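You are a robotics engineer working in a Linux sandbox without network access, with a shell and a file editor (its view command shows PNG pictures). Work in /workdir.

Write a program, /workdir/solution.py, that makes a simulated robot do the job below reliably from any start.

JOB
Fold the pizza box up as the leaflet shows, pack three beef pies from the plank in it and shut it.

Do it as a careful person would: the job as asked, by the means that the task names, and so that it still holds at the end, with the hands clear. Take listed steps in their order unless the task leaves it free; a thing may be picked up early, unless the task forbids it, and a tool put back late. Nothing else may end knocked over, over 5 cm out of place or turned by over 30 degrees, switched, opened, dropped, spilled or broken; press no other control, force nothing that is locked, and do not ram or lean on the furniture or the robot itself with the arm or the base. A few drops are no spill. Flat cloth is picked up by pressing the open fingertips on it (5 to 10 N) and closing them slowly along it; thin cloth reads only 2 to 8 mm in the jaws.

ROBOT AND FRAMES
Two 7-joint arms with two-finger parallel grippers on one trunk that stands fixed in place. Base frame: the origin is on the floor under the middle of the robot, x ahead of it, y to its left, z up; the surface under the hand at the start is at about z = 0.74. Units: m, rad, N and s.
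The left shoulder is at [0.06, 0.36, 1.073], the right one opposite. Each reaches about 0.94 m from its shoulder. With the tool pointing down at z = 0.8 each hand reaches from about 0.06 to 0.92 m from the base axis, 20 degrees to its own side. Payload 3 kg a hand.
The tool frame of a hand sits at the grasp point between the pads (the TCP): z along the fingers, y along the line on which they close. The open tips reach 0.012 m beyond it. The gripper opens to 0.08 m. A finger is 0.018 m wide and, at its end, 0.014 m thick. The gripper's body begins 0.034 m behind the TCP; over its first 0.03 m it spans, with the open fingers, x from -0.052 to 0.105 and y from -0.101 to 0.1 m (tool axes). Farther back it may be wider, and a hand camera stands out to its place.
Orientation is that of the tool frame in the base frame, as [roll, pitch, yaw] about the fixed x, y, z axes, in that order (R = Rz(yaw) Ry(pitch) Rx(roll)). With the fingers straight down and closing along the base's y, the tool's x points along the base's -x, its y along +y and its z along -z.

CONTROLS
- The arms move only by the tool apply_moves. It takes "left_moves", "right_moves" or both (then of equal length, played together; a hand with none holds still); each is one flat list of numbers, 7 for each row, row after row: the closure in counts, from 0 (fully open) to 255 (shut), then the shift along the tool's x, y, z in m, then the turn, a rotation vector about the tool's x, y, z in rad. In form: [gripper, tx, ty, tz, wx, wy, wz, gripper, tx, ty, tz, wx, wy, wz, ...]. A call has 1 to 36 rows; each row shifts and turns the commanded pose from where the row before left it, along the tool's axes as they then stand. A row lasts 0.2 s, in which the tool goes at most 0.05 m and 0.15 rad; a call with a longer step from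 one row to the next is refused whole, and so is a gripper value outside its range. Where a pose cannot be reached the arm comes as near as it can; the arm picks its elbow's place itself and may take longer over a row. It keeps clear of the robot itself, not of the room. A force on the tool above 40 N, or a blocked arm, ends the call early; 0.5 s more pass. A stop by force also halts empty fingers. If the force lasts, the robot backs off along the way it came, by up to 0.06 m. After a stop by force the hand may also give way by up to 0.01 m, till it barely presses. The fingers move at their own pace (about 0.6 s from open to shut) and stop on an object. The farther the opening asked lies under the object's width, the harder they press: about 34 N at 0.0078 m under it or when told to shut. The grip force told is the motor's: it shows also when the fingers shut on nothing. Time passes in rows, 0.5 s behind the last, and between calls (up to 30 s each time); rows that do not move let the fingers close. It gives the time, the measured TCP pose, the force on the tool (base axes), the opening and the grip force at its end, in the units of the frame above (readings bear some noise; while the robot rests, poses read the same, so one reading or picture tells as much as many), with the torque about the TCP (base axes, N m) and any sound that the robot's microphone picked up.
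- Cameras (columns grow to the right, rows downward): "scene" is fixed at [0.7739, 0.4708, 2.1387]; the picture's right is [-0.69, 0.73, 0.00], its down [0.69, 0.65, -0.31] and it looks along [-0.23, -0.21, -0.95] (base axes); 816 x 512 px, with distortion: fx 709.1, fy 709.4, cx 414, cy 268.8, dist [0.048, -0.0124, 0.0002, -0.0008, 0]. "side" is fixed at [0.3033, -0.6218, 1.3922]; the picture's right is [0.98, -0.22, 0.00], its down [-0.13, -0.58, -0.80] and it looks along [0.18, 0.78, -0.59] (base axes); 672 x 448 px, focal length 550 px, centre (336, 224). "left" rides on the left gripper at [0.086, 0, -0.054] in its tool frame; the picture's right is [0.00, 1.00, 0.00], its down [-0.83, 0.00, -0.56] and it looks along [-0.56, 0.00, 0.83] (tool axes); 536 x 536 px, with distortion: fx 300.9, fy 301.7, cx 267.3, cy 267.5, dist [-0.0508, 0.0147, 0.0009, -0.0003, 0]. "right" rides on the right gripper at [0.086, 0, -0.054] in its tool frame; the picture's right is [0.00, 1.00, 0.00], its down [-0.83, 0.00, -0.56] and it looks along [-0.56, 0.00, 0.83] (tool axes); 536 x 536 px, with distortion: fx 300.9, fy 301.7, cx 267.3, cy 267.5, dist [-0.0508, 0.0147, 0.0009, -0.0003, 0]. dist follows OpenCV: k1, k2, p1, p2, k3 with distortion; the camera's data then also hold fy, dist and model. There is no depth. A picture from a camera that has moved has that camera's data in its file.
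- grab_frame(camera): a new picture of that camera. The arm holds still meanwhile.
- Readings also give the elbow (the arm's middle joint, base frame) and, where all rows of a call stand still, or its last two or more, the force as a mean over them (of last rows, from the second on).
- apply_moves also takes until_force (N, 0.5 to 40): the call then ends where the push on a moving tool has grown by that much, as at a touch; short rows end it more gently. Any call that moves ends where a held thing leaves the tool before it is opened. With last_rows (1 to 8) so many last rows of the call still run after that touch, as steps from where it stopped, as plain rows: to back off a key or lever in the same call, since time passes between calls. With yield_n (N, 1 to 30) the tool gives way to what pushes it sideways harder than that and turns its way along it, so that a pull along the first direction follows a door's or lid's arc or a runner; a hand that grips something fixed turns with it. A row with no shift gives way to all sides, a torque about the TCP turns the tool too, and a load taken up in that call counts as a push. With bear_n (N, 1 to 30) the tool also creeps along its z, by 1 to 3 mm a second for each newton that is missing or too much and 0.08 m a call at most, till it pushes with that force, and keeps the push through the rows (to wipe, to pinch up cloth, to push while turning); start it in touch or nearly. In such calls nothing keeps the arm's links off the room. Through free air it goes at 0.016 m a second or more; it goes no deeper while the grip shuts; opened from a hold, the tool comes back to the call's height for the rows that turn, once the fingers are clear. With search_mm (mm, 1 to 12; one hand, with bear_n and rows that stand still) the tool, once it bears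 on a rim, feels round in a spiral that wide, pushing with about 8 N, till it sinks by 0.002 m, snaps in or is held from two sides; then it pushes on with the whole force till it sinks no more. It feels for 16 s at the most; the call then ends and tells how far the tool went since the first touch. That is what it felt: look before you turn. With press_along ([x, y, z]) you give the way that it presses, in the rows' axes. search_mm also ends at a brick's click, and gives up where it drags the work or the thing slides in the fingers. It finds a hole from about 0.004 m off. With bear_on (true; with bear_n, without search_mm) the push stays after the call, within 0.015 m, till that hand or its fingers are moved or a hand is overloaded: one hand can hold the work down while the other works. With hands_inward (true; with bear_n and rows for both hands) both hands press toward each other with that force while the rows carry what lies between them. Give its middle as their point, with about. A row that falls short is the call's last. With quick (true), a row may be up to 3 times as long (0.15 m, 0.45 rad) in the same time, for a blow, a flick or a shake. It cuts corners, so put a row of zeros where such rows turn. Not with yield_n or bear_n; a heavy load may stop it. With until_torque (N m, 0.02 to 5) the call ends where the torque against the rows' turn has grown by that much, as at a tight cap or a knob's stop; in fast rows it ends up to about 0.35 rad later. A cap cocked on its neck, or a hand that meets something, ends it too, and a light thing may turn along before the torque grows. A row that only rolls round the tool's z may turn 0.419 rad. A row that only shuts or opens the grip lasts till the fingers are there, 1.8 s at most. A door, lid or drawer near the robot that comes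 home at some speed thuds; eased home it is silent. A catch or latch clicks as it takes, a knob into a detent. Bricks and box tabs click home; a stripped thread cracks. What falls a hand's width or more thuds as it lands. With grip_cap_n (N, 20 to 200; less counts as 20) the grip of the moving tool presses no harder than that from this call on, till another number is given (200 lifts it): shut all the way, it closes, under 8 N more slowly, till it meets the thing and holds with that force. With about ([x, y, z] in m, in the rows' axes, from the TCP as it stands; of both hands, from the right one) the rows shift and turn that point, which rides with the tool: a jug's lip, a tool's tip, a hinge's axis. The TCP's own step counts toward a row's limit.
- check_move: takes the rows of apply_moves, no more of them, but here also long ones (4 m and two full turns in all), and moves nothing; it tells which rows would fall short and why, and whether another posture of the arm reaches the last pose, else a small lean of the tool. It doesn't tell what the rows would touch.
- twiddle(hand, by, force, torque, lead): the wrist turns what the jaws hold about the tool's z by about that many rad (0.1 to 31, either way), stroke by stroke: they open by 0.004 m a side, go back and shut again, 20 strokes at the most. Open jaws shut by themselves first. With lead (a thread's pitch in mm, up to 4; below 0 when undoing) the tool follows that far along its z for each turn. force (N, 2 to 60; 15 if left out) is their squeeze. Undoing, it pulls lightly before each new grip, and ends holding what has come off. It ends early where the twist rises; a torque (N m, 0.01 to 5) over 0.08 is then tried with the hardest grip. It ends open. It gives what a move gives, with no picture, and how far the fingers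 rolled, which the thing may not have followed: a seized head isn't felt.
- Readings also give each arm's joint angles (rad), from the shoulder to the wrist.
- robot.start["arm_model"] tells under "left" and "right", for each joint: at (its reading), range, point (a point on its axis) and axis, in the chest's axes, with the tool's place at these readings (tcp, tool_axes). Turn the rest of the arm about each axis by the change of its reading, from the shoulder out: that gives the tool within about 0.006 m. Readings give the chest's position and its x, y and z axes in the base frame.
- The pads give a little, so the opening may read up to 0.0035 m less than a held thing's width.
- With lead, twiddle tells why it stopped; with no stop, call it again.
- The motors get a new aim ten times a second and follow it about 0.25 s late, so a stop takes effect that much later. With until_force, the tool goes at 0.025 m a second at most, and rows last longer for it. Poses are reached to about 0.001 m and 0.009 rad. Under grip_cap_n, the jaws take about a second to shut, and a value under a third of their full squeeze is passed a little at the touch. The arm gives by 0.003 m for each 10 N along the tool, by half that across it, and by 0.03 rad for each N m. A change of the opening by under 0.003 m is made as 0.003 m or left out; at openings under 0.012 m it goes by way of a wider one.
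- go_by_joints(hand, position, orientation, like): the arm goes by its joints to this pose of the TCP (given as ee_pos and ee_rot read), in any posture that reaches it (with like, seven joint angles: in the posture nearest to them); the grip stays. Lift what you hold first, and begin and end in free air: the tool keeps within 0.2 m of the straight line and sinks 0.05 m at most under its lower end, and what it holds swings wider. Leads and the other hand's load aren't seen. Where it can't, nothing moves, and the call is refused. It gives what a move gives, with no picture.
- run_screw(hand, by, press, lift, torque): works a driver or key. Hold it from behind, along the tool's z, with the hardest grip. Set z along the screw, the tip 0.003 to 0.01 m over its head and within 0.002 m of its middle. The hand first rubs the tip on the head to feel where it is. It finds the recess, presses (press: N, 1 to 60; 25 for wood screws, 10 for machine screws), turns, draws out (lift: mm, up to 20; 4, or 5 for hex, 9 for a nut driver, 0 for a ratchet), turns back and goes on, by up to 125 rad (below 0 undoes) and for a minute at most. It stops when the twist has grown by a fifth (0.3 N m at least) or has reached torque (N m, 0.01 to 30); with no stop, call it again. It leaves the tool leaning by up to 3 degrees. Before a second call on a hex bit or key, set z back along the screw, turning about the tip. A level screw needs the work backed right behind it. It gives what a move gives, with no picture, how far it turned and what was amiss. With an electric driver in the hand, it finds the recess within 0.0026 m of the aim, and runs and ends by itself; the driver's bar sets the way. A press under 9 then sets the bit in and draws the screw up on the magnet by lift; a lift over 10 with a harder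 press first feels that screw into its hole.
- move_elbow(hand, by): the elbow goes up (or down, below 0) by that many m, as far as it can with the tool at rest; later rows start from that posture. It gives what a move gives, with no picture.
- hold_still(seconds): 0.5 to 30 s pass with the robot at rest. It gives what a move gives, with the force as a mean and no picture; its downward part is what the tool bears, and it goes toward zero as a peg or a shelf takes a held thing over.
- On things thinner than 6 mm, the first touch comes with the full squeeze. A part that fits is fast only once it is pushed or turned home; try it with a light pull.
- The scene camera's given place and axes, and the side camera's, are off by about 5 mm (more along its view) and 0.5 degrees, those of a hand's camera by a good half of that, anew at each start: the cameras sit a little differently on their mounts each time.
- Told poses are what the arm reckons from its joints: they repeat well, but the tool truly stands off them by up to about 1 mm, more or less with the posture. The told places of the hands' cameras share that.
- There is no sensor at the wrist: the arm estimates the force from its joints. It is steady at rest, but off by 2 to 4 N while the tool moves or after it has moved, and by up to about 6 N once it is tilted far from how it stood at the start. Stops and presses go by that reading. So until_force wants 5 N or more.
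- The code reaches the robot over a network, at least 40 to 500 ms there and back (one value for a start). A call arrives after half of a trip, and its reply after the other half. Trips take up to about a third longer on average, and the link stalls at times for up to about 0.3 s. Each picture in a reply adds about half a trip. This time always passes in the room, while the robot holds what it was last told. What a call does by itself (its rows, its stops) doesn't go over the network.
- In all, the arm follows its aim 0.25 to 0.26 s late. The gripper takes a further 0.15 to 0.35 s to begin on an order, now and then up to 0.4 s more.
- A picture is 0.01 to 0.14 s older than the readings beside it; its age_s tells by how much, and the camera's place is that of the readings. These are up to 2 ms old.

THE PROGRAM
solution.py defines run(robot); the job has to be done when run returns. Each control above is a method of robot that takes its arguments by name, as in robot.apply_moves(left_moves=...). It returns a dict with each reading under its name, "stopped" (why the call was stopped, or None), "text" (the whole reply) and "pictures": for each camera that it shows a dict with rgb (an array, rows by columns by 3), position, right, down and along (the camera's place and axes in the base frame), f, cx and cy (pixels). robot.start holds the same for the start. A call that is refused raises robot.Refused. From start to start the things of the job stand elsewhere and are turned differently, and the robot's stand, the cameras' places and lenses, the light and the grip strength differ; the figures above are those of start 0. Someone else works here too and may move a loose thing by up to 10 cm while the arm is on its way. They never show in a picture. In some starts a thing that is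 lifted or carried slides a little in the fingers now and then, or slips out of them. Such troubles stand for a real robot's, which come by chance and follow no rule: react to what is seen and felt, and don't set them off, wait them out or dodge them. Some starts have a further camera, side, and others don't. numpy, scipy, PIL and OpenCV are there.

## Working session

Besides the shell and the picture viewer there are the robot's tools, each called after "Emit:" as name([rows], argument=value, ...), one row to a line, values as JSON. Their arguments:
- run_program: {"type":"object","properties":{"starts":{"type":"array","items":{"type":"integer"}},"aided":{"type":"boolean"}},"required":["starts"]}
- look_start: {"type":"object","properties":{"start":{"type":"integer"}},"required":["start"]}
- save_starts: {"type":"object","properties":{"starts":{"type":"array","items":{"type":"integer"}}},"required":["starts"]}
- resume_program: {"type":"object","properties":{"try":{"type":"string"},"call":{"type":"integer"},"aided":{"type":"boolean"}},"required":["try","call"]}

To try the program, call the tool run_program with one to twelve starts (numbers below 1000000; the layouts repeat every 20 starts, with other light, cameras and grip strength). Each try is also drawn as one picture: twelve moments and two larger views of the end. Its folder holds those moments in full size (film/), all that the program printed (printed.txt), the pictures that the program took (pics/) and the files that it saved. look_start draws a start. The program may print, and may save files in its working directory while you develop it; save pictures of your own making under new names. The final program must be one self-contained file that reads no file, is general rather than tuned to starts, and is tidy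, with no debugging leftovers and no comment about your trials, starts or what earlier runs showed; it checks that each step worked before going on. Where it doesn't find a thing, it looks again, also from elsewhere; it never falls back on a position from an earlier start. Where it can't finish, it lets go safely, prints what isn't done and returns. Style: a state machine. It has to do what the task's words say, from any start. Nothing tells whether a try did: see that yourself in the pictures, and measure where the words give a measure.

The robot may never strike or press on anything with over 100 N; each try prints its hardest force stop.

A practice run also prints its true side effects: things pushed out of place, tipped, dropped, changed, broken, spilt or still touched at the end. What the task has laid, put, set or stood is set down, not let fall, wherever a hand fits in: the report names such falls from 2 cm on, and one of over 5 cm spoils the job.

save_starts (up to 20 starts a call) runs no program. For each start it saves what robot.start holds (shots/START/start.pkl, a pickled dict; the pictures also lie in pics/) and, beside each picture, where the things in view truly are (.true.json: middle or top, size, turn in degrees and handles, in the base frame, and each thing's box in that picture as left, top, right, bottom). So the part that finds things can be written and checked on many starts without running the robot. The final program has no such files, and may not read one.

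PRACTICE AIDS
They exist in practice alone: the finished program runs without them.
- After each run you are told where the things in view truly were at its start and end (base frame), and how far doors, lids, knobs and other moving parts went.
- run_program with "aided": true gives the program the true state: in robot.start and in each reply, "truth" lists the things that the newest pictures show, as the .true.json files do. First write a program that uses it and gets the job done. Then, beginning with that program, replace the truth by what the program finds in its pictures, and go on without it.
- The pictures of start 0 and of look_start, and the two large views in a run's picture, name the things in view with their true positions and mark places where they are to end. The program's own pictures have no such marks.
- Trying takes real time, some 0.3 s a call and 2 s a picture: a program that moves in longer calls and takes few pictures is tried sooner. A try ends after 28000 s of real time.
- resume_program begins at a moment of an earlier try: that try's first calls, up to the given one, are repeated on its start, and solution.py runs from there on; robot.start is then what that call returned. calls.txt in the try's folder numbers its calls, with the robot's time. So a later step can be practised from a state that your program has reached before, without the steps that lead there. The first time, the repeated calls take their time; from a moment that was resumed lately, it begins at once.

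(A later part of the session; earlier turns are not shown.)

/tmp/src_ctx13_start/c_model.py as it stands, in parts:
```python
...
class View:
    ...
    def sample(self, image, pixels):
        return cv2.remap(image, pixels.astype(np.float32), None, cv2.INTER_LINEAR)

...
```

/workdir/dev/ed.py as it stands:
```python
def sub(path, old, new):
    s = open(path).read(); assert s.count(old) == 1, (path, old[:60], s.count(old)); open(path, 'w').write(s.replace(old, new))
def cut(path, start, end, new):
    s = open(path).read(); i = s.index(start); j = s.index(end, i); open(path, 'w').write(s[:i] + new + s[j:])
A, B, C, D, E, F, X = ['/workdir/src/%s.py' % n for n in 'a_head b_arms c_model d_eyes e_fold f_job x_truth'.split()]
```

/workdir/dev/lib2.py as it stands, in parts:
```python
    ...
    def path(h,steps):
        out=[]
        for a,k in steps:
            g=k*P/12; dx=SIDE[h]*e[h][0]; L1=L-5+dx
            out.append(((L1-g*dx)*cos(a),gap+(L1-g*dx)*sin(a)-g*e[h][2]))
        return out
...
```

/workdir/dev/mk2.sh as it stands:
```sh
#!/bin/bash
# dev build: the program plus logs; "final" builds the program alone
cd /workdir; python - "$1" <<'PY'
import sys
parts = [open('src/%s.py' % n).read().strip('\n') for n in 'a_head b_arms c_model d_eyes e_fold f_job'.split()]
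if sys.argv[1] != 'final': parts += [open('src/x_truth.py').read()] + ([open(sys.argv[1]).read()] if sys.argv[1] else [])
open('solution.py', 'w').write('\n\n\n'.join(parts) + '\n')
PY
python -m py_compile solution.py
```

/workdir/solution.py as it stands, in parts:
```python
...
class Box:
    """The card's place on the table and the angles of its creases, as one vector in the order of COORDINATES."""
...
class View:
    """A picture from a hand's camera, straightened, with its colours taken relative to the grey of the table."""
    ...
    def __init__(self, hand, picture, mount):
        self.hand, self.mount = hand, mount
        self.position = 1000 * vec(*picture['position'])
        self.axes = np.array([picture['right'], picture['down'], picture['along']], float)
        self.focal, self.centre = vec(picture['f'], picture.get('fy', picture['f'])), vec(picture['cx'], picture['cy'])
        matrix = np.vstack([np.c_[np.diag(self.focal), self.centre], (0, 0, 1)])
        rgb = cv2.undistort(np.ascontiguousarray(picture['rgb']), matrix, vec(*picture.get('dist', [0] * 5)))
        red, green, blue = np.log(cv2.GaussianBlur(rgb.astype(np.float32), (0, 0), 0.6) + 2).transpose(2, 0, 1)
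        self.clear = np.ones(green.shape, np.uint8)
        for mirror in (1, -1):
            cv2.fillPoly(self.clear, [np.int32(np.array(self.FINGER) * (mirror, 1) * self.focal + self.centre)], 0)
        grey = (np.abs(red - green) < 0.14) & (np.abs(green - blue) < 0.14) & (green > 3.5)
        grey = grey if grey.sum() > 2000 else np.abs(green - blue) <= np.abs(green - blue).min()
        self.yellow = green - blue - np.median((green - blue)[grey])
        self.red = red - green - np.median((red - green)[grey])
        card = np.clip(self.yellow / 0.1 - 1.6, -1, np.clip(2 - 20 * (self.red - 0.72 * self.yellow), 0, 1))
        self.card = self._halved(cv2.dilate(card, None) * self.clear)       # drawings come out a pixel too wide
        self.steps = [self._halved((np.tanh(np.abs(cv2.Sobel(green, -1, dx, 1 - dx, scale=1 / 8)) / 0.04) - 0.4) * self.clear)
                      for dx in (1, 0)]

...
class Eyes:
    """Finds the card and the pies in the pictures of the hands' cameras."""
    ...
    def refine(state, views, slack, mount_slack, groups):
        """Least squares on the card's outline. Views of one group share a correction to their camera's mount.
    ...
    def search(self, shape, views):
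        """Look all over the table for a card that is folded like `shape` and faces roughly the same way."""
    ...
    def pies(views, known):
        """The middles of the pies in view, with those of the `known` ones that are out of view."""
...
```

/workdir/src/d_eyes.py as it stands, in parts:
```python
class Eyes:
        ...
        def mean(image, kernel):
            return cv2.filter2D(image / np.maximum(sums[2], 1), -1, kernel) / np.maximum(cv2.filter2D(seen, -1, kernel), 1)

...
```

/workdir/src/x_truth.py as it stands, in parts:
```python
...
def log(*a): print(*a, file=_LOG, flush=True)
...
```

View /tmp/m285.png

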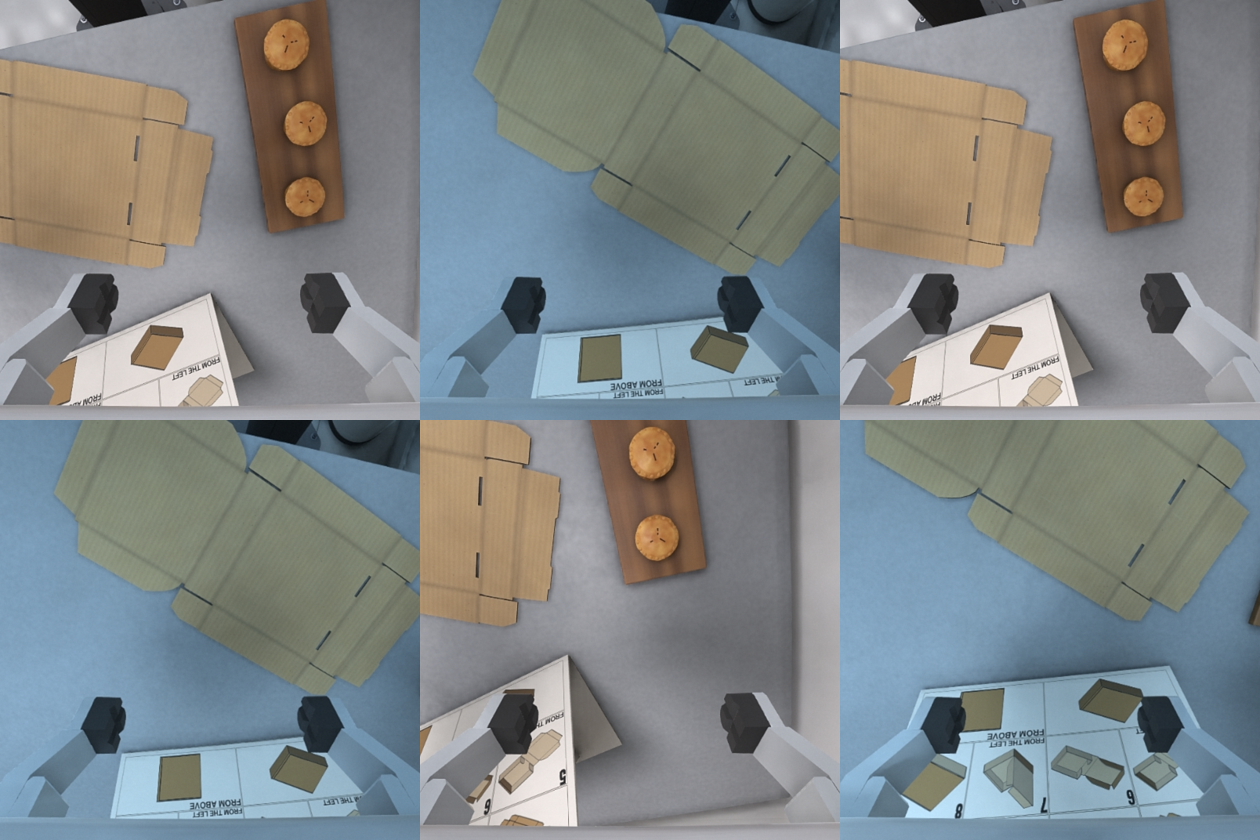

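```bash
cd /workdir; cat src/f_job.py
```

```text
def both(name, angle):
    return {f'{side} {name}': angle for side in SIDE.values()}


class Job:
    """The state machine. Every state acts, then looks; what is seen decides which state comes next."""

    STEPS = {'find': 'finding the box', 'place': 'sliding the card within reach',
             'lift_side': 'lifting a side wall', 'sides': 'folding the side walls',
             'back_ears': 'folding the back ears', 'front_ears': 'folding the front ears',
             'front': 'raising the front wall', 'roll': 'rolling the front wall over', 'tabs': 'seating the tabs',
             'drag': 'sliding the tray back within reach', 'start_wings': 'lifting the wings',
             'lift_wing': 'lifting a wing', 'wings': 'folding the wings', 'flap': 'folding the flap',
             'lid_off_table': 'lifting the lid',
             'lid_up': 'raising the back wall', 'find_pies': 'finding the pies', 'pack': 'packing the pies',
             'shut': 'shutting the lid', 'press': 'pressing the lid home'}
    TRIES = {'find': 8, 'find_pies': 10, 'pack': 10}
    SPRUNG_BACK = {'front': 53, 'top': 52, 'inner': 56}
    USUAL = {'sides': both('side', 78), 'back_ears': both('back ear', 91), 'front_ears': both('front ear', 91),
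             'front': {'front': 37, 'top': 3, 'inner': 34}, 'roll': SPRUNG_BACK, 'tabs': SPRUNG_BACK,
             'start_wings': both('wing', 15), 'wings': both('wing', 44),
             'flap': {'flap': 102}, 'lid_off_table': {'back': 12, 'lid': -2},
             'lid_up': {'back': 34, 'lid': 7}, 'shut': {'back': 90, 'lid': 75, **both('wing', 87)},
             'press': {'lid': 89}}      # the angles at which a step tends to leave the creases that it works on
    LOCKED = {'front': 89.6, 'top': 80.5, 'inner': 99, **both('side', 88.7), **both('front ear', 89.6)}
    SURVEYS = ((480, 40), (600, 120), (440, -120), (600, -120))
    PIE_SURVEYS = ((90, 360, 260, 0), (150, 380, 300, 50), (-20, 220, 260, 0), (230, 250, 260, 0))
    SLOTS = ((0, -28), (-42, 30), (42, 30), (-48, -34), (48, -34))     # the last two serve if a pie lies astray

    def __init__(self, robot):
        self.arms, self.eyes = Arms(robot), Eyes(robot)
        self.folder = Folder(self.arms)
        self.mishaps = Trouble, robot.Refused
        self.tries = dict.fromkeys(self.STEPS, 0)
        self.box = Box(np.zeros(len(COORDINATES)))
        self.usual = {}
        self.calibrated = False
        self.work_x = None
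        self.clicks_before_roll = None
        self.pies = []

    def run(self):
        state = 'find'
        while state != 'done':
            if self.tries[state] >= self.TRIES.get(state, 5):
                print(f'Not finished: {self.STEPS[state]} did not succeed, and the steps after it are not done.')
                return
            self.tries[state] += 1
            self.usual = self.USUAL.get(state, self.usual)
            self.attempt(state, getattr(self, state))
            state = self.next_state() if self.calibrated and self.attempt(state, self.look) else 'find'
        print('The box is folded, packed and shut.')

    def attempt(self, state, action):
        try:
            action()
            return True
        except self.mishaps as mishap:
            print(f'While {self.STEPS[state]}: {mishap}')
            self.let_go()
            return False

    def let_go(self):
        arms = self.arms
        away = [self.folder.fall_out] if self.folder.in_line() else [
            partial(arms.rise, hand, 150) for hand in sorted(HANDS, key=lambda hand: -arms.place(hand)[2])]
        for step in [arms.back_out] + away:
            try:
                step()
            except self.mishaps as mishap:
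                print(f'While letting go: {mishap}')

    def next_state(self):
        angle = self.box.angle

        def all_over(least, ending):
            return all(value >= least for name, value in angle.items() if name.endswith(ending))

        if self.loose_tabs():
            if angle['front'] > 82 and self.clicks_before_roll is not None:
                return 'tabs'
            if max(angle['far side'], angle['near side']) < 10 and not self.in_place(12, 3):
                return 'place'
            if not all_over(60 if all_over(40, 'back ear') else 68, 'side'):
                return 'lift_side' if len(self.lower_than(FLAT, 'side')) == 1 else 'sides'
            if not all_over(80, 'back ear'):
                return 'back_ears'
            if not all_over(80, 'front ear'):
                return 'front_ears'
            return 'front' if angle['front'] < 28 else 'roll'
        if angle['lid'] > 65 and angle['back'] > 80 and all_over(70, 'wing'):
            return 'done' if angle['lid'] > 88 else 'press'
        if angle['back'] + angle['lid'] < 75 and self.tries['drag'] < 3 and not self.in_place(40, 10):
            return 'drag'
        if angle['back'] + angle['lid'] < 5.5:
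            if not all_over(35, 'wing'):
                return ('wings', 'lift_wing', 'start_wings')[len(self.lower_than(FLAT, 'wing'))]
            return 'flap' if angle['flap'] < 92 else 'lid_off_table'
        if angle['back'] < 26:
            return 'lid_up'
        return 'shut' if len(self.packed()) >= 3 else 'pack' if self.loose_pies() else 'find_pies'

    def view(self, left, right):
        """Pictures from both hands, each at (u, v, height, yaw), tipped so that its camera looks well down."""
        arms, ways = self.arms, {}
        for hand, (u, v, height, yaw) in zip(HANDS, (left, right)):
            here = arms.aimed(hand)[0]
            lifted = vec(*here[:2], max(here[2], height - 50 if here[1] < 260 else 110))     # far left, the elbow must stay in
            ways[hand] = [(lifted,), ((lifted + (u, v, height)) / 2, tool((arms.yaw(hand) + yaw) / 2)),
                          (vec(u, v, height), tool(yaw, (20 * cos(yaw), 20 * sin(yaw))), 80)]
        try:
            arms.fly(ways)
        except OutOfReach:
            pass        # a picture from nearly there serves as well
        arms.lift_elbows()
        return [self.eyes.picture(hand) for hand in HANDS]

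    def take_box(self, box):
        self.box, self.arms.frame = box, box.frame

    def look(self):
        """Bring what is known of the box and the pies up to date; if the box has shifted, look again from over it."""
        for _ in range(3):
            z = 270 if max(self.box.angle['back'], self.usual.get('back', 0)) > 25 else 200
            views = self.view((70, 20, z, -85), (70, -280, z, -60)) + self.view((0, 70, z, -10), (0, -220, z, 10))
            box = self.eyes.track(self.box, views, self.usual, {} if self.loose_tabs() else self.LOCKED)
            if box is None:
                raise Trouble('the box is not to be seen')
            shift = np.abs((box.state - self.box.state)[:3] * (1, 1, 4)).max()
            self.take_box(box)
            if shift < 25:
                break
        self.usual = {}
        for hand in HANDS:
            self.arms.untwist(hand)
        if box.angle['back'] + box.angle['lid'] < 75:
            self.pies = self.eyes.pies(views[::2], self.pies)

    def find(self):
        """Search from high up, each time from somewhere else; the first views of the card also gauge the cameras."""
        self.arms.frame = Frame(*self.SURVEYS[(self.tries['find'] - 1) // 2 % len(self.SURVEYS)], 0)
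        views = self.view((50, 160, 280, -10), (50, -160, 280, 10))
        box = self.eyes.search(self.box.having(self.usual), views) or self.eyes.search(self.box, views)
        if box is None:
            raise Trouble('the box is not in view')
        self.take_box(box)
        if not self.calibrated:
            for left, right in (((20, 60, 200, -10), (20, -230, 200, 10)), ((20, 40, 190, -90), (20, -300, 190, -60)),
                                ((40, 120, 180, 50), (20, -220, 190, 90))):
                views += self.view(left, right)
            self.take_box(self.eyes.calibrate(self.box, views))
            self.calibrated = True
            self.pies = self.eyes.pies(views, [])

    def work_place(self):
        """Square to the robot, as near as the table allows, and clear of the pies' plank."""
        x = self.work_x or 435
        y = min([-20] + [pie[1] - 300 for pie in self.pies if abs(pie[0] - x) < 150])
        return Frame(x, max(y, -50), 0)

    def in_place(self, shift, twist):
        here, goal = self.box.frame, self.work_place()
        return self.work_x and np.abs(here.origin - goal.origin).max() < shift and abs(here.heading) < twist

    def table_reaches(self, x):
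        """Feel with a fingertip, beside the card, whether the table's top reaches to x."""
        arms = self.arms
        spots = [vec(x, y, TABLE_Z) for y in (0, 50, -50, 100, -100, 150, -150, -200, -250, -300)]
        free = [spot for spot, (u, v, _) in zip(spots, self.box.frame.from_base(spots)) if abs(u) > 165 or not -390 < v < 225]
        if not free:
            return True
        arms.frame = Frame(x, free[0][1], 0)
        hand, other, away = ('left', 'right', -300) if free[0][1] >= 0 else ('right', 'left', 300)
        try:
            arms.fly({hand: (vec(0, 0, 120), tool(0), 0), other: (vec(130, away, 200), tool(0))})
            arms.fly({hand: [(vec(0, 0, TIP + 10),), (vec(0, 0, TIP + 4),)]})
            arms.move({hand: [(vec(0, 0, TIP - 4),)] * 2}, step=1)
            found = arms.give(hand)[2] > 2
            arms.rise(hand, 60)
        finally:
            arms.frame = self.box.frame
        return found

    def place(self):
        """Slide the flat card to where both arms can work on it."""
        if self.work_x is None:
            found_x = self.box.frame.origin[0]
            self.work_x = next((x for x in np.arange(np.clip(found_x + 20, 405, 435), 560, 30)
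                                if x > found_x - 45 or self.table_reaches(x - 115)), 560)
            self.look()
        self.bring_to_work_place(self.folder.slide)

    def drag(self):
        self.bring_to_work_place(self.folder.drag_tray)

    def bring_to_work_place(self, bring):
        goal = self.work_place()
        bring(goal)
        self.take_box(self.box.having({'x': goal.origin[0], 'y': goal.origin[1], 'heading': goal.heading}))

    def lower_than(self, limit, name):
        """The angles of those of a pair of flaps that stand lower than the limit, by side."""
        return {s: angle for s in SIDE for angle in [self.box.angle[f'{SIDE[s]} {name}']] if angle < limit}

    def lift_one(self, name, hinge, depth, v):
        side, = self.lower_than(FLAT, name)
        self.usual = {f'{SIDE[side]} {name}': 21}
        self.folder.pinch_up(Crease((side * hinge, v), (side, 0), depth))

    def lift_side(self):
        self.lift_one('side', SIDE_HINGE, SIDE_DEPTH, 0)

    def sides(self):
        self.folder.fold_sides(self.box.angle)

    def ears(self, end):
        self.folder.fold_ears(end, self.lower_than(80, f'{END[end]} ear'))

    def back_ears(self):
        self.ears(-1)

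    def front_ears(self):
        self.ears(1)

    def front(self):
        self.folder.raise_front(self.box.angle)

    def roll(self):
        self.clicks_before_roll = self.arms.clicks
        self.lock_front(partial(self.folder.roll_front, self.box.angle))

    def tabs(self):
        self.lock_front(self.folder.straddle_front)

    def lock_front(self, get_astride):
        try:
            get_astride()
            self.folder.seat_tabs(self.loose_tabs())
        finally:
            self.folder.leave_front()

    def loose_tabs(self):
        return 2 if self.clicks_before_roll is None else max(0, 2 - (self.arms.clicks - self.clicks_before_roll))

    def start_wings(self):
        self.folder.start_wings()

    def lift_wing(self):
        self.lift_one('wing', WING_HINGE, WING_DEPTH, -250)

    def wings(self):
        self.folder.fold_wings(self.lower_than(35, 'wing'))

    def flap(self):
        self.folder.fold_flap(self.box.angle['flap'])

    def lid_off_table(self):
        self.folder.start_lid(self.box.angle['flap'])

    def lid_up(self):
        self.folder.raise_lid(self.box.angle['back'] + self.box.angle['lid'])

    def packed(self):
        return [pie for pie in map(self.box.frame.from_base, self.pies) if np.abs(pie[:2]).max() < 75]

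    def loose_pies(self):
        return [pie for pie in map(self.box.frame.from_base, self.pies) if np.abs(pie[:2]).max() > 110]

    def find_pies(self):
        spot = self.PIE_SURVEYS[(self.tries['find_pies'] - 1) % len(self.PIE_SURVEYS)]
        self.pies = self.eyes.pies(self.view(spot, (20, -230, 280, 10))[:1], self.pies)

    def yaw_for(self, pie):
        """A yaw at which the fingers clear the box and the other pies; far left, the hand's thin side faces the wall."""
        others = [other for other in self.loose_pies() if np.linalg.norm(other - pie) > 30]

        def room(yaw):
            tips = [pie[:2] + side * 45 * tool(yaw)[:2, 1] for side in (1, -1)]
            return min([16] + [np.abs(tip).max() - 100 for tip in tips]
                       + [np.linalg.norm(tip - other[:2]) - PIE_RADIUS for tip in tips for other in others])

        best = np.interp(self.box.frame.to_base(pie)[1], (330, 430), (0, 90)) - self.box.frame.heading
        return max((best + change for change in (0, -20, 20, -40, -60, -90)), key=room)

    def hover_over_pie(self):
        """Bring the open fingers down to just over the nearest loose pie, following it if it is moved meanwhile."""
        arms, pie, missed = self.arms, min(self.loose_pies(), key=lambda p: p[1]), []

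        def lies_at(places, margin):
            return any(np.linalg.norm((place - pie)[:2]) < margin for place in places)

        for _ in range(6):
            above = vec(*pie[:2], 130), tool(self.yaw_for(pie))
            if arms.place('left')[2] < 120:
                arms.rise('left', 130)
            arms.swing('left', *above)
            arms.fly({'left': above + (76,), 'right': (vec(0, -290, 280),)})
            self.pies = self.eyes.pies([self.eyes.picture('left')], self.pies)
            if not self.loose_pies():
                break
            pie = min(self.loose_pies(), key=lambda p: np.linalg.norm(p - pie))
            if lies_at([above[0]], 20):
                arms.fly({'left': [(vec(*pie[:2], 90),), (pie + 36 * UP,)]})
                close_up = map(self.box.frame.from_base, self.eyes.pies([self.eyes.picture('left')], []))
                if lies_at(close_up, 12) or lies_at(missed, 6):
                    return pie
                missed.append(pie)      # from so near, a sheen can hide the crust's colour
        raise Trouble('the pie is no longer there')

    def holds_pie(self):
        """The light grip hardly stands out from the reading's noise, so a low reading is taken again."""
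        for _ in range(5):
            if self.arms.grip_force('left') > 0.35:
                return True
            self.arms.wait(0.5)
        return False

    def carry(self, pie, slot):
        """Carry the pie low, so that a slip does it no harm; tells whether it has stayed between the fingers."""
        arms = self.arms
        gate = slot + (pie[:2] - slot) * min(1, 185 / np.linalg.norm(pie[:2] - slot))
        try:
            for leg in ([(pie + 14 * UP,), (vec(*pie[:2], 65),)], [(vec(*gate, 65), tool(0))],
                        [(vec(*gate, 80),), (vec(*slot, 80),)], [(vec(*slot, 48),)]):
                arms.fly({'left': leg}, step=30)
                if not self.holds_pie():
                    return False
        except Trouble:
            arms.fly({'left': [(vec(*arms.aimed('left')[0][:2], 80),), (vec(*gate, 80),), (vec(*gate, 32),)]}, step=25)
            raise
        arms.move({'left': [(vec(*slot, 30),), (vec(*slot, 25),), (vec(*slot, CARD + 18),)]}, step=10)
        return True

    def pack(self):
        arms = self.arms
        slot = vec(*max(self.SLOTS, key=lambda slot: min([58] + [np.linalg.norm(p[:2] - slot) for p in self.packed()])))
        pie = self.hover_over_pie()
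        arms.move({'left': (pie + 4 * UP,)}, step=8)
        if arms.give('left')[2] > 2.5:
            raise Trouble('a finger came down on the pie')
        arms.grip('left', 50.5)     # any tighter, and the pie would keep a dent
        arms.wait(2)
        try:
            arrived = self.carry(pie, slot)
        finally:
            arms.grip('left', 64)
        arms.rise('left', 120)
        if not arrived:
            raise Trouble('the pie is not between the fingers')
        self.pies = [p for p in self.pies if np.linalg.norm(p - self.box.frame.to_base(pie)) > 40]

    def shut(self):
        self.folder.shut_lid(self.box.angle)

    def press(self):
        self.folder.press_lid()


def run(robot):
    Job(robot).run()
```

```bash
cd /workdir; cat > /tmp/wb.py <<'PY'
import glob, os, re, numpy as np, cv2, random
random.seed(1)
rows=[]
dirs=sorted(glob.glob('runs/1[3-5]*_start*'))
seen=set()
for d in dirs[::-1]:
    s=int(d.split('start')[1])
    if s in seen: continue
    fs=glob.glob(d+'/pics/*_left.png')+glob.glob(d+'/pics/*_right.png')
    if len(fs)<15: continue
    seen.add(s)
    for f in random.sample(fs,min(len(fs),14)):
        rgb=cv2.imread(f)[...,::-1]
        r,g,b=np.log(cv2.GaussianBlur(rgb.astype(np.float32),(0,0),0.6)+2).transpose(2,0,1)
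        grey=(abs(r-g)<0.14)&(abs(g-b)<0.14)&(g>3.5)
        st=np.s_[522:534,60:476]
        rows.append((s,'left' in f,np.median((r-g)[st]),np.median((g-b)[st]),np.median(g[st]),grey.mean(),np.median((r-g)[grey]) if grey.any() else np.nan,np.median((g-b)[grey]) if grey.any() else np.nan))
R=np.array(rows); np.save('/tmp/wb.npy',R)
np.set_printoptions(precision=3,suppress=True,linewidth=150)
print(len(seen),len(R))
ok=R[:,0]!=285
for k,n in ((2,'strip rg'),(3,'strip gb'),(4,'strip g'),(5,'grey share')): print(n,np.percentile(R[ok,k],[0,1,10,50,90,99,100]))
print('d rg',np.percentile(R[ok,6]-R[ok,2],[0,1,10,50,90,99,100]))
print('d gb',np.percentile(R[ok,7]-R[ok,3],[0,1,10,50,90,99,100]))
print(R[~ok])
for s in sorted(seen):
    for h in (0,1):
        m=(R[:,0]==s)&(R[:,1]==h)
        if m.any() and abs(np.median(R[m,2:4],0)).max()>0.07: print(s,h,np.median(R[m,2:],0),np.ptp(R[m,2:4],axis=0))
PY
time python /tmp/wb.py
```

```text
82 1148
strip rg [-0.101 -0.086 -0.038  0.008  0.067  0.201  0.238]
strip gb [-0.095 -0.079 -0.033  0.017  0.09   0.317  0.377]
strip g [4.352 4.525 4.739 4.944 5.142 5.282 5.383]
grey share [0.351 0.491 0.569 0.661 0.808 0.891 0.932]
d rg [-0.232 -0.211 -0.047 -0.02  -0.     0.011  0.018]
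d gb [-0.345 -0.309 -0.058 -0.016  0.005  0.015  0.02 ]
[[285.      0.     -0.219  -0.142   4.946   0.125  -0.049   0.131]
 [285.      1.     -0.     -0.033   4.878   0.864   0.009  -0.021]
 [285.      0.     -0.241  -0.159   4.865   0.128  -0.056   0.132]
 [285.      0.     -0.219  -0.141   4.971   0.126  -0.049   0.131]
 [285.      1.     -0.005  -0.034   5.179   0.594  -0.005  -0.037]
 [285.      1.     -0.004  -0.035   5.14    0.67   -0.007  -0.037]
 [285.      0.     -0.223  -0.146   5.024   0.07   -0.053   0.132]
 [285.      0.     -0.23   -0.152   5.068   0.136  -0.053   0.133]
 [285.      1.      0.009  -0.023   5.141   0.646  -0.003  -0.035]
 [285.      1.      0.01   -0.023   5.198   0.646  -0.003  -0.035]
 [285.      1.     -0.006  -0.035   5.025   0.592  -0.006  -0.037]
 [285.      0.     -0.231  -0.151   4.947   0.157  -0.053   0.133]
 [285.      1.      0.003  -0.031   5.054   0.776  -0.004  -0.034]
 [285.      1.     -0.004  -0.035   5.172   0.673  -0.007  -0.037]]
75 1 [0.038 0.085 4.899 0.714 0.011 0.065] [0.043 0.049]
153 0 [0.107 0.126 5.089 0.622 0.069 0.067] [0.166 0.295]
200 1 [ 0.013  0.08   5.002  0.65  -0.008  0.048] [0.039 0.063]
202 1 [-0.069 -0.077  5.094  0.764 -0.073 -0.08 ] [0.048 0.045]
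203 0 [0.054 0.111 4.962 0.623 0.016 0.067] [0.027 0.026]
203 1 [0.029 0.08  5.094 0.596 0.018 0.079] [0.041 0.047]
211 0 [-0.078 -0.016  4.907  0.706 -0.091 -0.031] [0.189 0.266]
211 1 [-0.099 -0.049  4.928  0.836 -0.114 -0.06 ] [0.024 0.014]
212 0 [0.049 0.081 4.937 0.637 0.011 0.022] [0.179 0.264]
216 0 [0.08  0.128 4.709 0.639 0.028 0.071] [0.045 0.047]
216 1 [0.04  0.094 4.841 0.652 0.023 0.08 ] [0.037 0.039]
217 0 [0.046 0.08  4.817 0.626 0.021 0.049] [0.175 0.278]
217 1 [0.1   0.087 4.837 0.606 0.069 0.059] [0.047 0.058]
218 0 [0.072 0.052 4.801 0.625 0.06  0.045] [0.028 0.033]
219 1 [0.149 0.086 4.957 0.431 0.131 0.06 ] [0.038 0.062]
230 1 [-0.05  -0.07   4.939  0.75  -0.069 -0.087] [0.052 0.04 ]
242 0 [ 0.028  0.159  5.047  0.575 -0.082 -0.033] [0.162 0.209]
245 1 [0.097 0.121 4.907 0.676 0.053 0.076] [0.046 0.056]
247 1 [0.06  0.099 4.866 0.697 0.025 0.044] [0.18 0.29]
256 0 [0.119 0.218 4.971 0.661 0.011 0.06 ] [0.201 0.312]
256 1 [0.052 0.084 4.696 0.729 0.032 0.068] [0.045 0.045]
257 1 [0.042 0.11  4.425 0.548 0.018 0.093] [0.038 0.048]
259 1 [0.063 0.079 4.876 0.683 0.028 0.028] [0.185 0.283]
270 0 [ 0.19   0.3    4.988  0.608 -0.02  -0.005] [0.215 0.318]
285 0 [-0.226 -0.148  4.959  0.127 -0.053  0.132] [0.023 0.017]
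287 1 [0.079 0.052 4.704 0.706 0.056 0.037] [0.039 0.046]
real	0m17.165s
user	0m14.288s
sys	0m0.805s
```

```bash
cd /workdir; cat > /tmp/wb2.py <<'PY'
import glob, os, re, numpy as np, cv2, random
random.seed(1)
rows=[];F=[]
dirs=sorted(glob.glob('runs/1[3-5]*_start*'))
seen=set()
for d in dirs[::-1]:
    s=int(d.split('start')[1])
    if s in seen: continue
    fs=glob.glob(d+'/pics/*_left.png')+glob.glob(d+'/pics/*_right.png')
    if len(fs)<15: continue
    seen.add(s)
    for f in random.sample(fs,min(len(fs),30)):
        rgb=cv2.imread(f)[...,::-1]
        r,g,b=np.log(cv2.GaussianBlur(rgb.astype(np.float32),(0,0),0.6)+2).transpose(2,0,1)
        grey=(abs(r-g)<0.14)&(abs(g-b)<0.14)&(g>3.5)
        y,rr=g-b,r-g
        lit=g>3.5
        new=lit&(abs(y-np.percentile(y[lit],15))<0.14)
        y0=np.median(y[new]); r0=np.median(rr[new])
        card=(y-y0>0.2)&lit
        rows.append((s,'left' in f,np.median(rr[grey]),np.median(y[grey]),r0,y0,new.mean(),np.median((y-y0)[card]) if card.any() else 0,np.median((rr-r0)[card]) if card.any() else 0));F.append(f)
R=np.array(rows)
np.set_printoptions(precision=3,suppress=True,linewidth=150)
print(len(seen),len(R))
ok=R[:,0]!=285
P=[0,0.2,1,10,50,90,99,99.8,100]
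print('d rg',np.percentile(R[ok,4]-R[ok,2],P))
print('d gb',np.percentile(R[ok,5]-R[ok,3],P))
print('share',np.percentile(R[ok,6],P))
print('card y',np.percentile(R[ok,7],P))
print('card r',np.percentile(R[ok,8],P))
print(R[~ok][:8])
d=np.abs(R[:,4:6]-R[:,2:4]).max(1)*ok
for i in np.argsort(-d)[:8]: print(F[i],R[i])
PY
time python /tmp/wb2.py
```

```text
82 2410
d rg [-0.005 -0.001 -0.    -0.    -0.     0.     0.003  0.006  0.007]
d gb [-0.008 -0.001 -0.    -0.    -0.     0.     0.003  0.007  0.008]
share [0.458 0.481 0.502 0.569 0.661 0.82  0.895 0.911 0.93 ]
card y [0.259 0.266 0.278 0.292 0.306 0.35  0.387 0.41  0.434]
card r [0.142 0.151 0.162 0.171 0.188 0.222 0.343 0.352 0.361]
[[285.      0.     -0.053   0.133  -0.231  -0.154   0.704   0.295   0.18 ]
 [285.      1.     -0.004  -0.034  -0.004  -0.034   0.769   0.298   0.183]
 [285.      1.     -0.006  -0.037  -0.006  -0.037   0.587   0.299   0.179]
 [285.      0.     -0.053   0.132  -0.232  -0.155   0.788   0.301   0.183]
 [285.      1.     -0.003  -0.035  -0.004  -0.035   0.627   0.297   0.175]
 [285.      1.      0.009  -0.021   0.009  -0.022   0.863   0.283   0.272]
 [285.      0.     -0.056   0.132  -0.229  -0.151   0.628   0.298   0.181]
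 [285.      0.     -0.054   0.133  -0.231  -0.155   0.705   0.295   0.18 ]]
runs/130_start64/pics/000_right.png [64.     0.    -0.054 -0.053 -0.059 -0.061  0.501  0.274  0.159]
runs/137_start219/pics/093_left.png [219.      1.      0.129   0.056   0.136   0.064   0.578   0.305   0.186]
runs/137_start219/pics/371_left.png [219.      1.      0.129   0.057   0.136   0.064   0.728   0.358   0.231]
runs/137_start219/pics/066_left.png [219.      1.      0.129   0.057   0.135   0.064   0.594   0.302   0.185]
runs/137_start219/pics/237_left.png [219.      1.      0.129   0.055   0.136   0.063   0.686   0.322   0.204]
runs/152_start257/pics/153_left.png [257.      1.      0.02    0.095   0.025   0.102   0.595   0.327   0.194]
runs/137_start219/pics/117_left.png [219.      1.      0.129   0.056   0.135   0.063   0.599   0.303   0.186]
runs/152_start257/pics/085_left.png [257.      1.      0.02    0.095   0.025   0.102   0.583   0.32    0.188]
real	0m46.643s
user	0m43.176s
sys	0m0.369s
```

Emit:
save_starts(starts=[400,401,402,403,404,405,406,407,408,409,410,411,412,413,414,415,416,417,418,419])

```text
shots/400: start.pkl, pics/000_scene.true.json, pics/000_right.true.json, pics/000_left.true.json, pics/000_side.true.json
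shots/401: start.pkl, pics/000_scene.true.json, pics/000_right.true.json, pics/000_left.true.json, pics/000_side.true.json
shots/402: start.pkl, pics/000_scene.true.json, pics/000_right.true.json, pics/000_left.true.json, pics/000_side.true.json
shots/403: start.pkl, pics/000_scene.true.json, pics/000_right.true.json, pics/000_left.true.json, pics/000_side.true.json
shots/404: start.pkl, pics/000_scene.true.json, pics/000_right.true.json, pics/000_left.true.json, pics/000_side.true.json
shots/405: start.pkl, pics/000_scene.true.json, pics/000_right.true.json, pics/000_left.true.json, pics/000_side.true.json
shots/406: start.pkl, pics/000_scene.true.json, pics/000_right.true.json, pics/000_left.true.json, pics/000_side.true.json
shots/407: start.pkl, pics/000_scene.true.json, pics/000_right.true.json, pics/000_left.true.json, pics/000_side.true.json
shots/408: start.pkl, pics/000_scene.true.json, pics/000_right.true.json, pics/000_left.true.json, pics/000_side.true.json
shots/409: start.pkl, pics/000_scene.true.json, pics/000_right.true.json, pics/000_left.true.json, pics/000_side.true.json
shots/410: start.pkl, pics/000_scene.true.json, pics/000_right.true.json, pics/000_left.true.json, pics/000_side.true.json
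shots/411: start.pkl, pics/000_scene.true.json, pics/000_right.true.json, pics/000_left.true.json, pics/000_side.true.json
shots/412: start.pkl, pics/000_scene.true.json, pics/000_right.true.json, pics/000_left.true.json, pics/000_side.true.json
shots/413: start.pkl, pics/000_scene.true.json, pics/000_right.true.json, pics/000_left.true.json, pics/000_side.true.json
shots/414: start.pkl, pics/000_scene.true.json, pics/000_right.true.json, pics/000_left.true.json, pics/000_side.true.json
shots/415: start.pkl, pics/000_scene.true.json, pics/000_right.true.json, pics/000_left.true.json, pics/000_side.true.json
shots/416: start.pkl, pics/000_scene.true.json, pics/000_right.true.json, pics/000_left.true.json, pics/000_side.true.json
shots/417: start.pkl, pics/000_scene.true.json, pics/000_right.true.json, pics/000_left.true.json, pics/000_side.true.json
shots/418: start.pkl, pics/000_scene.true.json, pics/000_right.true.json, pics/000_left.true.json, pics/000_side.true.json
shots/419: start.pkl, pics/000_scene.true.json, pics/000_right.true.json, pics/000_left.true.json, pics/000_side.true.json
```

```bash
cd /workdir; python - <<'PY'
import sys; sys.path.insert(0,'dev')
from ed import *
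sub(C, '''        grey = (np.abs(red - green) < 0.14) & (np.abs(green - blue) < 0.14) & (green > 3.5)
        grey = grey if grey.sum() > 2000 else np.abs(green - blue) <= np.abs(green - blue).min()
        self.yellow = green - blue - np.median((green - blue)[grey])
        self.red = red - green - np.median((red - green)[grey])
''', '''        yellow, lit = green - blue, green >= min(3.5, np.median(green))
        grey = lit & (np.abs(yellow - np.percentile(yellow[lit], 15)) < 0.14)       # the least yellow, whatever the cast
        self.yellow = yellow - np.median(yellow[grey])
        self.red = red - green - np.median((red - green)[grey])
''')
PY
dev/mk2.sh final; cat > /tmp/t285.py <<'PY'
import sys, json, glob, numpy as np, cv2
sys.path.insert(0,'/workdir')
import solution as S
d='runs/156_start285/pics/'
print(open(d+'002_left.json').read()[:600])
def load(n):
    j=json.load(open(d+n+'.json')); j['rgb']=cv2.imread(d+n+'.png')[...,::-1]
    return j
PY
python /tmp/t285.py; cat > /tmp/wb3.py <<'PY'
import glob, numpy as np, cv2
R=[];F=[]
for f in sorted(glob.glob('shots/*/pics/000_*.png')):
    rgb=cv2.imread(f)[...,::-1]
    r,g,b=np.log(cv2.GaussianBlur(rgb.astype(np.float32),(0,0),0.6)+2).transpose(2,0,1)
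    y,rr=g-b,r-g
    lit=g>3.5
    new=lit&(abs(y-np.percentile(y[lit],15))<0.14)
    gg=rgb[...,1].astype(np.float32)
    noise=np.median(np.abs(gg-cv2.GaussianBlur(gg,(0,0),1.5))[new])
    sharp=np.percentile(np.abs(cv2.Sobel(g,-1,1,0,scale=1/8)),99.7)
    R.append((np.median(rr[new]),np.median(y[new]),np.median(g[new]),(rgb.max(2)>=254).mean(),noise,sharp));F.append(f)
R=np.array(R);np.set_printoptions(precision=3,suppress=True,linewidth=150)
hand=np.array(['left' in f or 'right' in f for f in F])
print(len(F),hand.sum())
for k,n in enumerate('rg gb g sat noise sharp'.split()):
    print(n,np.percentile(R[hand,k],[0,2,10,50,90,98,100]),np.percentile(R[~hand,k],[0,2,10,50,90,98,100]))
    idx=np.where(hand)[0]; o=idx[np.argsort(R[idx,k])]; print('   ',F[o[0]],F[o[-1]])
PY
python /tmp/wb3.py
```

```text
{"position": [0.4683, 0.2099, 1.0998], "right": [0.1744, 0.9847, 0.0015], "down": [0.955, -0.1696, 0.2432], "along": [0.2396, -0.041, -0.97], "f": 300.9, "cx": 267.3, "cy": 267.5, "fy": 301.7, "dist": [-0.0508, 0.0147, 0.0009, -0.0003, 0], "model": "radial", "age_s": 0.039}
180 90
rg [-0.163 -0.12  -0.041 -0.002  0.05   0.081  0.107] [-0.069 -0.061 -0.037  0.008  0.045  0.07   0.093]
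    shots/8/pics/000_right.png shots/4/pics/000_left.png
gb [-0.099 -0.072 -0.028  0.023  0.067  0.092  0.1  ] [-0.072 -0.048 -0.022  0.022  0.066  0.09   0.101]
    shots/9/pics/000_right.png shots/418/pics/000_left.png
g [4.631 4.667 4.73  4.88  5.088 5.164 5.254] [4.677 4.682 4.776 4.953 5.116 5.189 5.205]
    shots/14/pics/000_left.png shots/419/pics/000_right.png
sat [0.    0.    0.    0.    0.    0.002 0.052] [0.    0.    0.    0.001 0.033 0.086 0.141]
    shots/0/pics/000_left.png shots/419/pics/000_right.png
noise [0.527 0.564 0.612 0.945 1.647 1.912 1.956] [0.646 0.654 0.71  1.009 1.723 1.779 1.841]
    shots/7/pics/000_left.png shots/0/pics/000_right.png
sharp [0.202 0.209 0.234 0.288 0.374 0.468 0.483] [0.296 0.301 0.344 0.406 0.492 0.521 0.571]
    shots/11/pics/000_left.png shots/415/pics/000_right.png
```

```bash
cd /workdir; cat > /tmp/t285.py <<'PY'
import sys, json, glob, numpy as np, cv2, time
sys.path.insert(0,'/workdir')
import solution as S
d='runs/156_start285/pics/'
def load(n,gain=(1,1,1),blur=0,noise=0):
    j=json.load(open(d+n+'.json')); im=cv2.imread(d+n+'.png')[...,::-1].astype(np.float32)*gain
    if blur: im=cv2.GaussianBlur(im,(0,0),blur)
    if noise: im=im+np.random.randn(*im.shape)*noise
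    j['rgb']=np.uint8(np.clip(im,0,255))
    return j
E=S.Eyes(None)
flat=S.Box(np.zeros(len(S.COORDINATES)))
for name,kw in [('as is',{}),('warm',dict(gain=(1.25,1,0.8))),('green',dict(gain=(.85,1.05,.85))),('magenta',dict(gain=(1.15,.95,1.15))),('dark',dict(gain=.45)),('bright',dict(gain=1.45)),('blur',dict(blur=1.5)),('noise',dict(noise=6))]:
    views=[S.View('left',load('002_left',**kw),np.zeros(6)),S.View('right',load('003_right',**kw),np.zeros(6))]
    t=time.time();b=E.search(flat,views)
    share=E.refine(b.state,views,np.r_[30,30,10,[0.01]*len(S.CREASES)],(5,0.4),range(2))[2] if b else None
    print(name,None if b is None else b.state[:3].round(1),share,[p.round(0) for p in E.pies(views,[])],round(time.time()-t,1))
PY
python /tmp/t285.py
```

```text
as is [465.6   7.1 -20.4] 0.9819004524886877 [array([555., 333., 766.]), array([456., 343., 766.]), array([359., 327., 766.])] 2.3
warm [465.6   7.1 -20.4] 0.9773755656108597 [array([555., 333., 766.]), array([456., 343., 766.]), array([359., 327., 766.])] 2.3
green [465.6   7.1 -20.4] 0.9819004524886877 [array([555., 333., 766.]), array([456., 343., 766.]), array([359., 327., 766.])] 2.4
magenta [465.7   7.1 -20.5] 0.9819004524886877 [array([555., 333., 766.]), array([456., 343., 766.]), array([359., 327., 766.])] 2.4
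dark [465.6   7.1 -20.5] 0.9820627802690582 [array([555., 333., 766.]), array([456., 343., 766.]), array([359., 327., 766.])] 2.3
bright [465.6   7.1 -20.4] 0.9819004524886877 [array([555., 333., 766.]), array([456., 343., 766.]), array([359., 328., 766.])] 2.4
blur [465.6   7.1 -20.5] 0.9777777777777777 [array([555., 333., 766.]), array([456., 343., 766.]), array([359., 327., 766.])] 2.5
noise [465.4   7.3 -20.5] 0.9776785714285714 [array([456., 342., 766.]), array([359., 328., 766.]), array([554., 333., 766.])] 2.5
```

```bash
cd /workdir; cp solution.py dev/final_v6.py; diff dev/final_v5.py dev/final_v6.py
```

```text
350,352c350,352
<         grey = (np.abs(red - green) < 0.14) & (np.abs(green - blue) < 0.14) & (green > 3.5)
<         grey = grey if grey.sum() > 2000 else np.abs(green - blue) <= np.abs(green - blue).min()
<         self.yellow = green - blue - np.median((green - blue)[grey])
---
>         yellow, lit = green - blue, green >= min(3.5, np.median(green))
>         grey = lit & (np.abs(yellow - np.percentile(yellow[lit], 15)) < 0.14)       # the least yellow, whatever the cast
>         self.yellow = yellow - np.median(yellow[grey])
```

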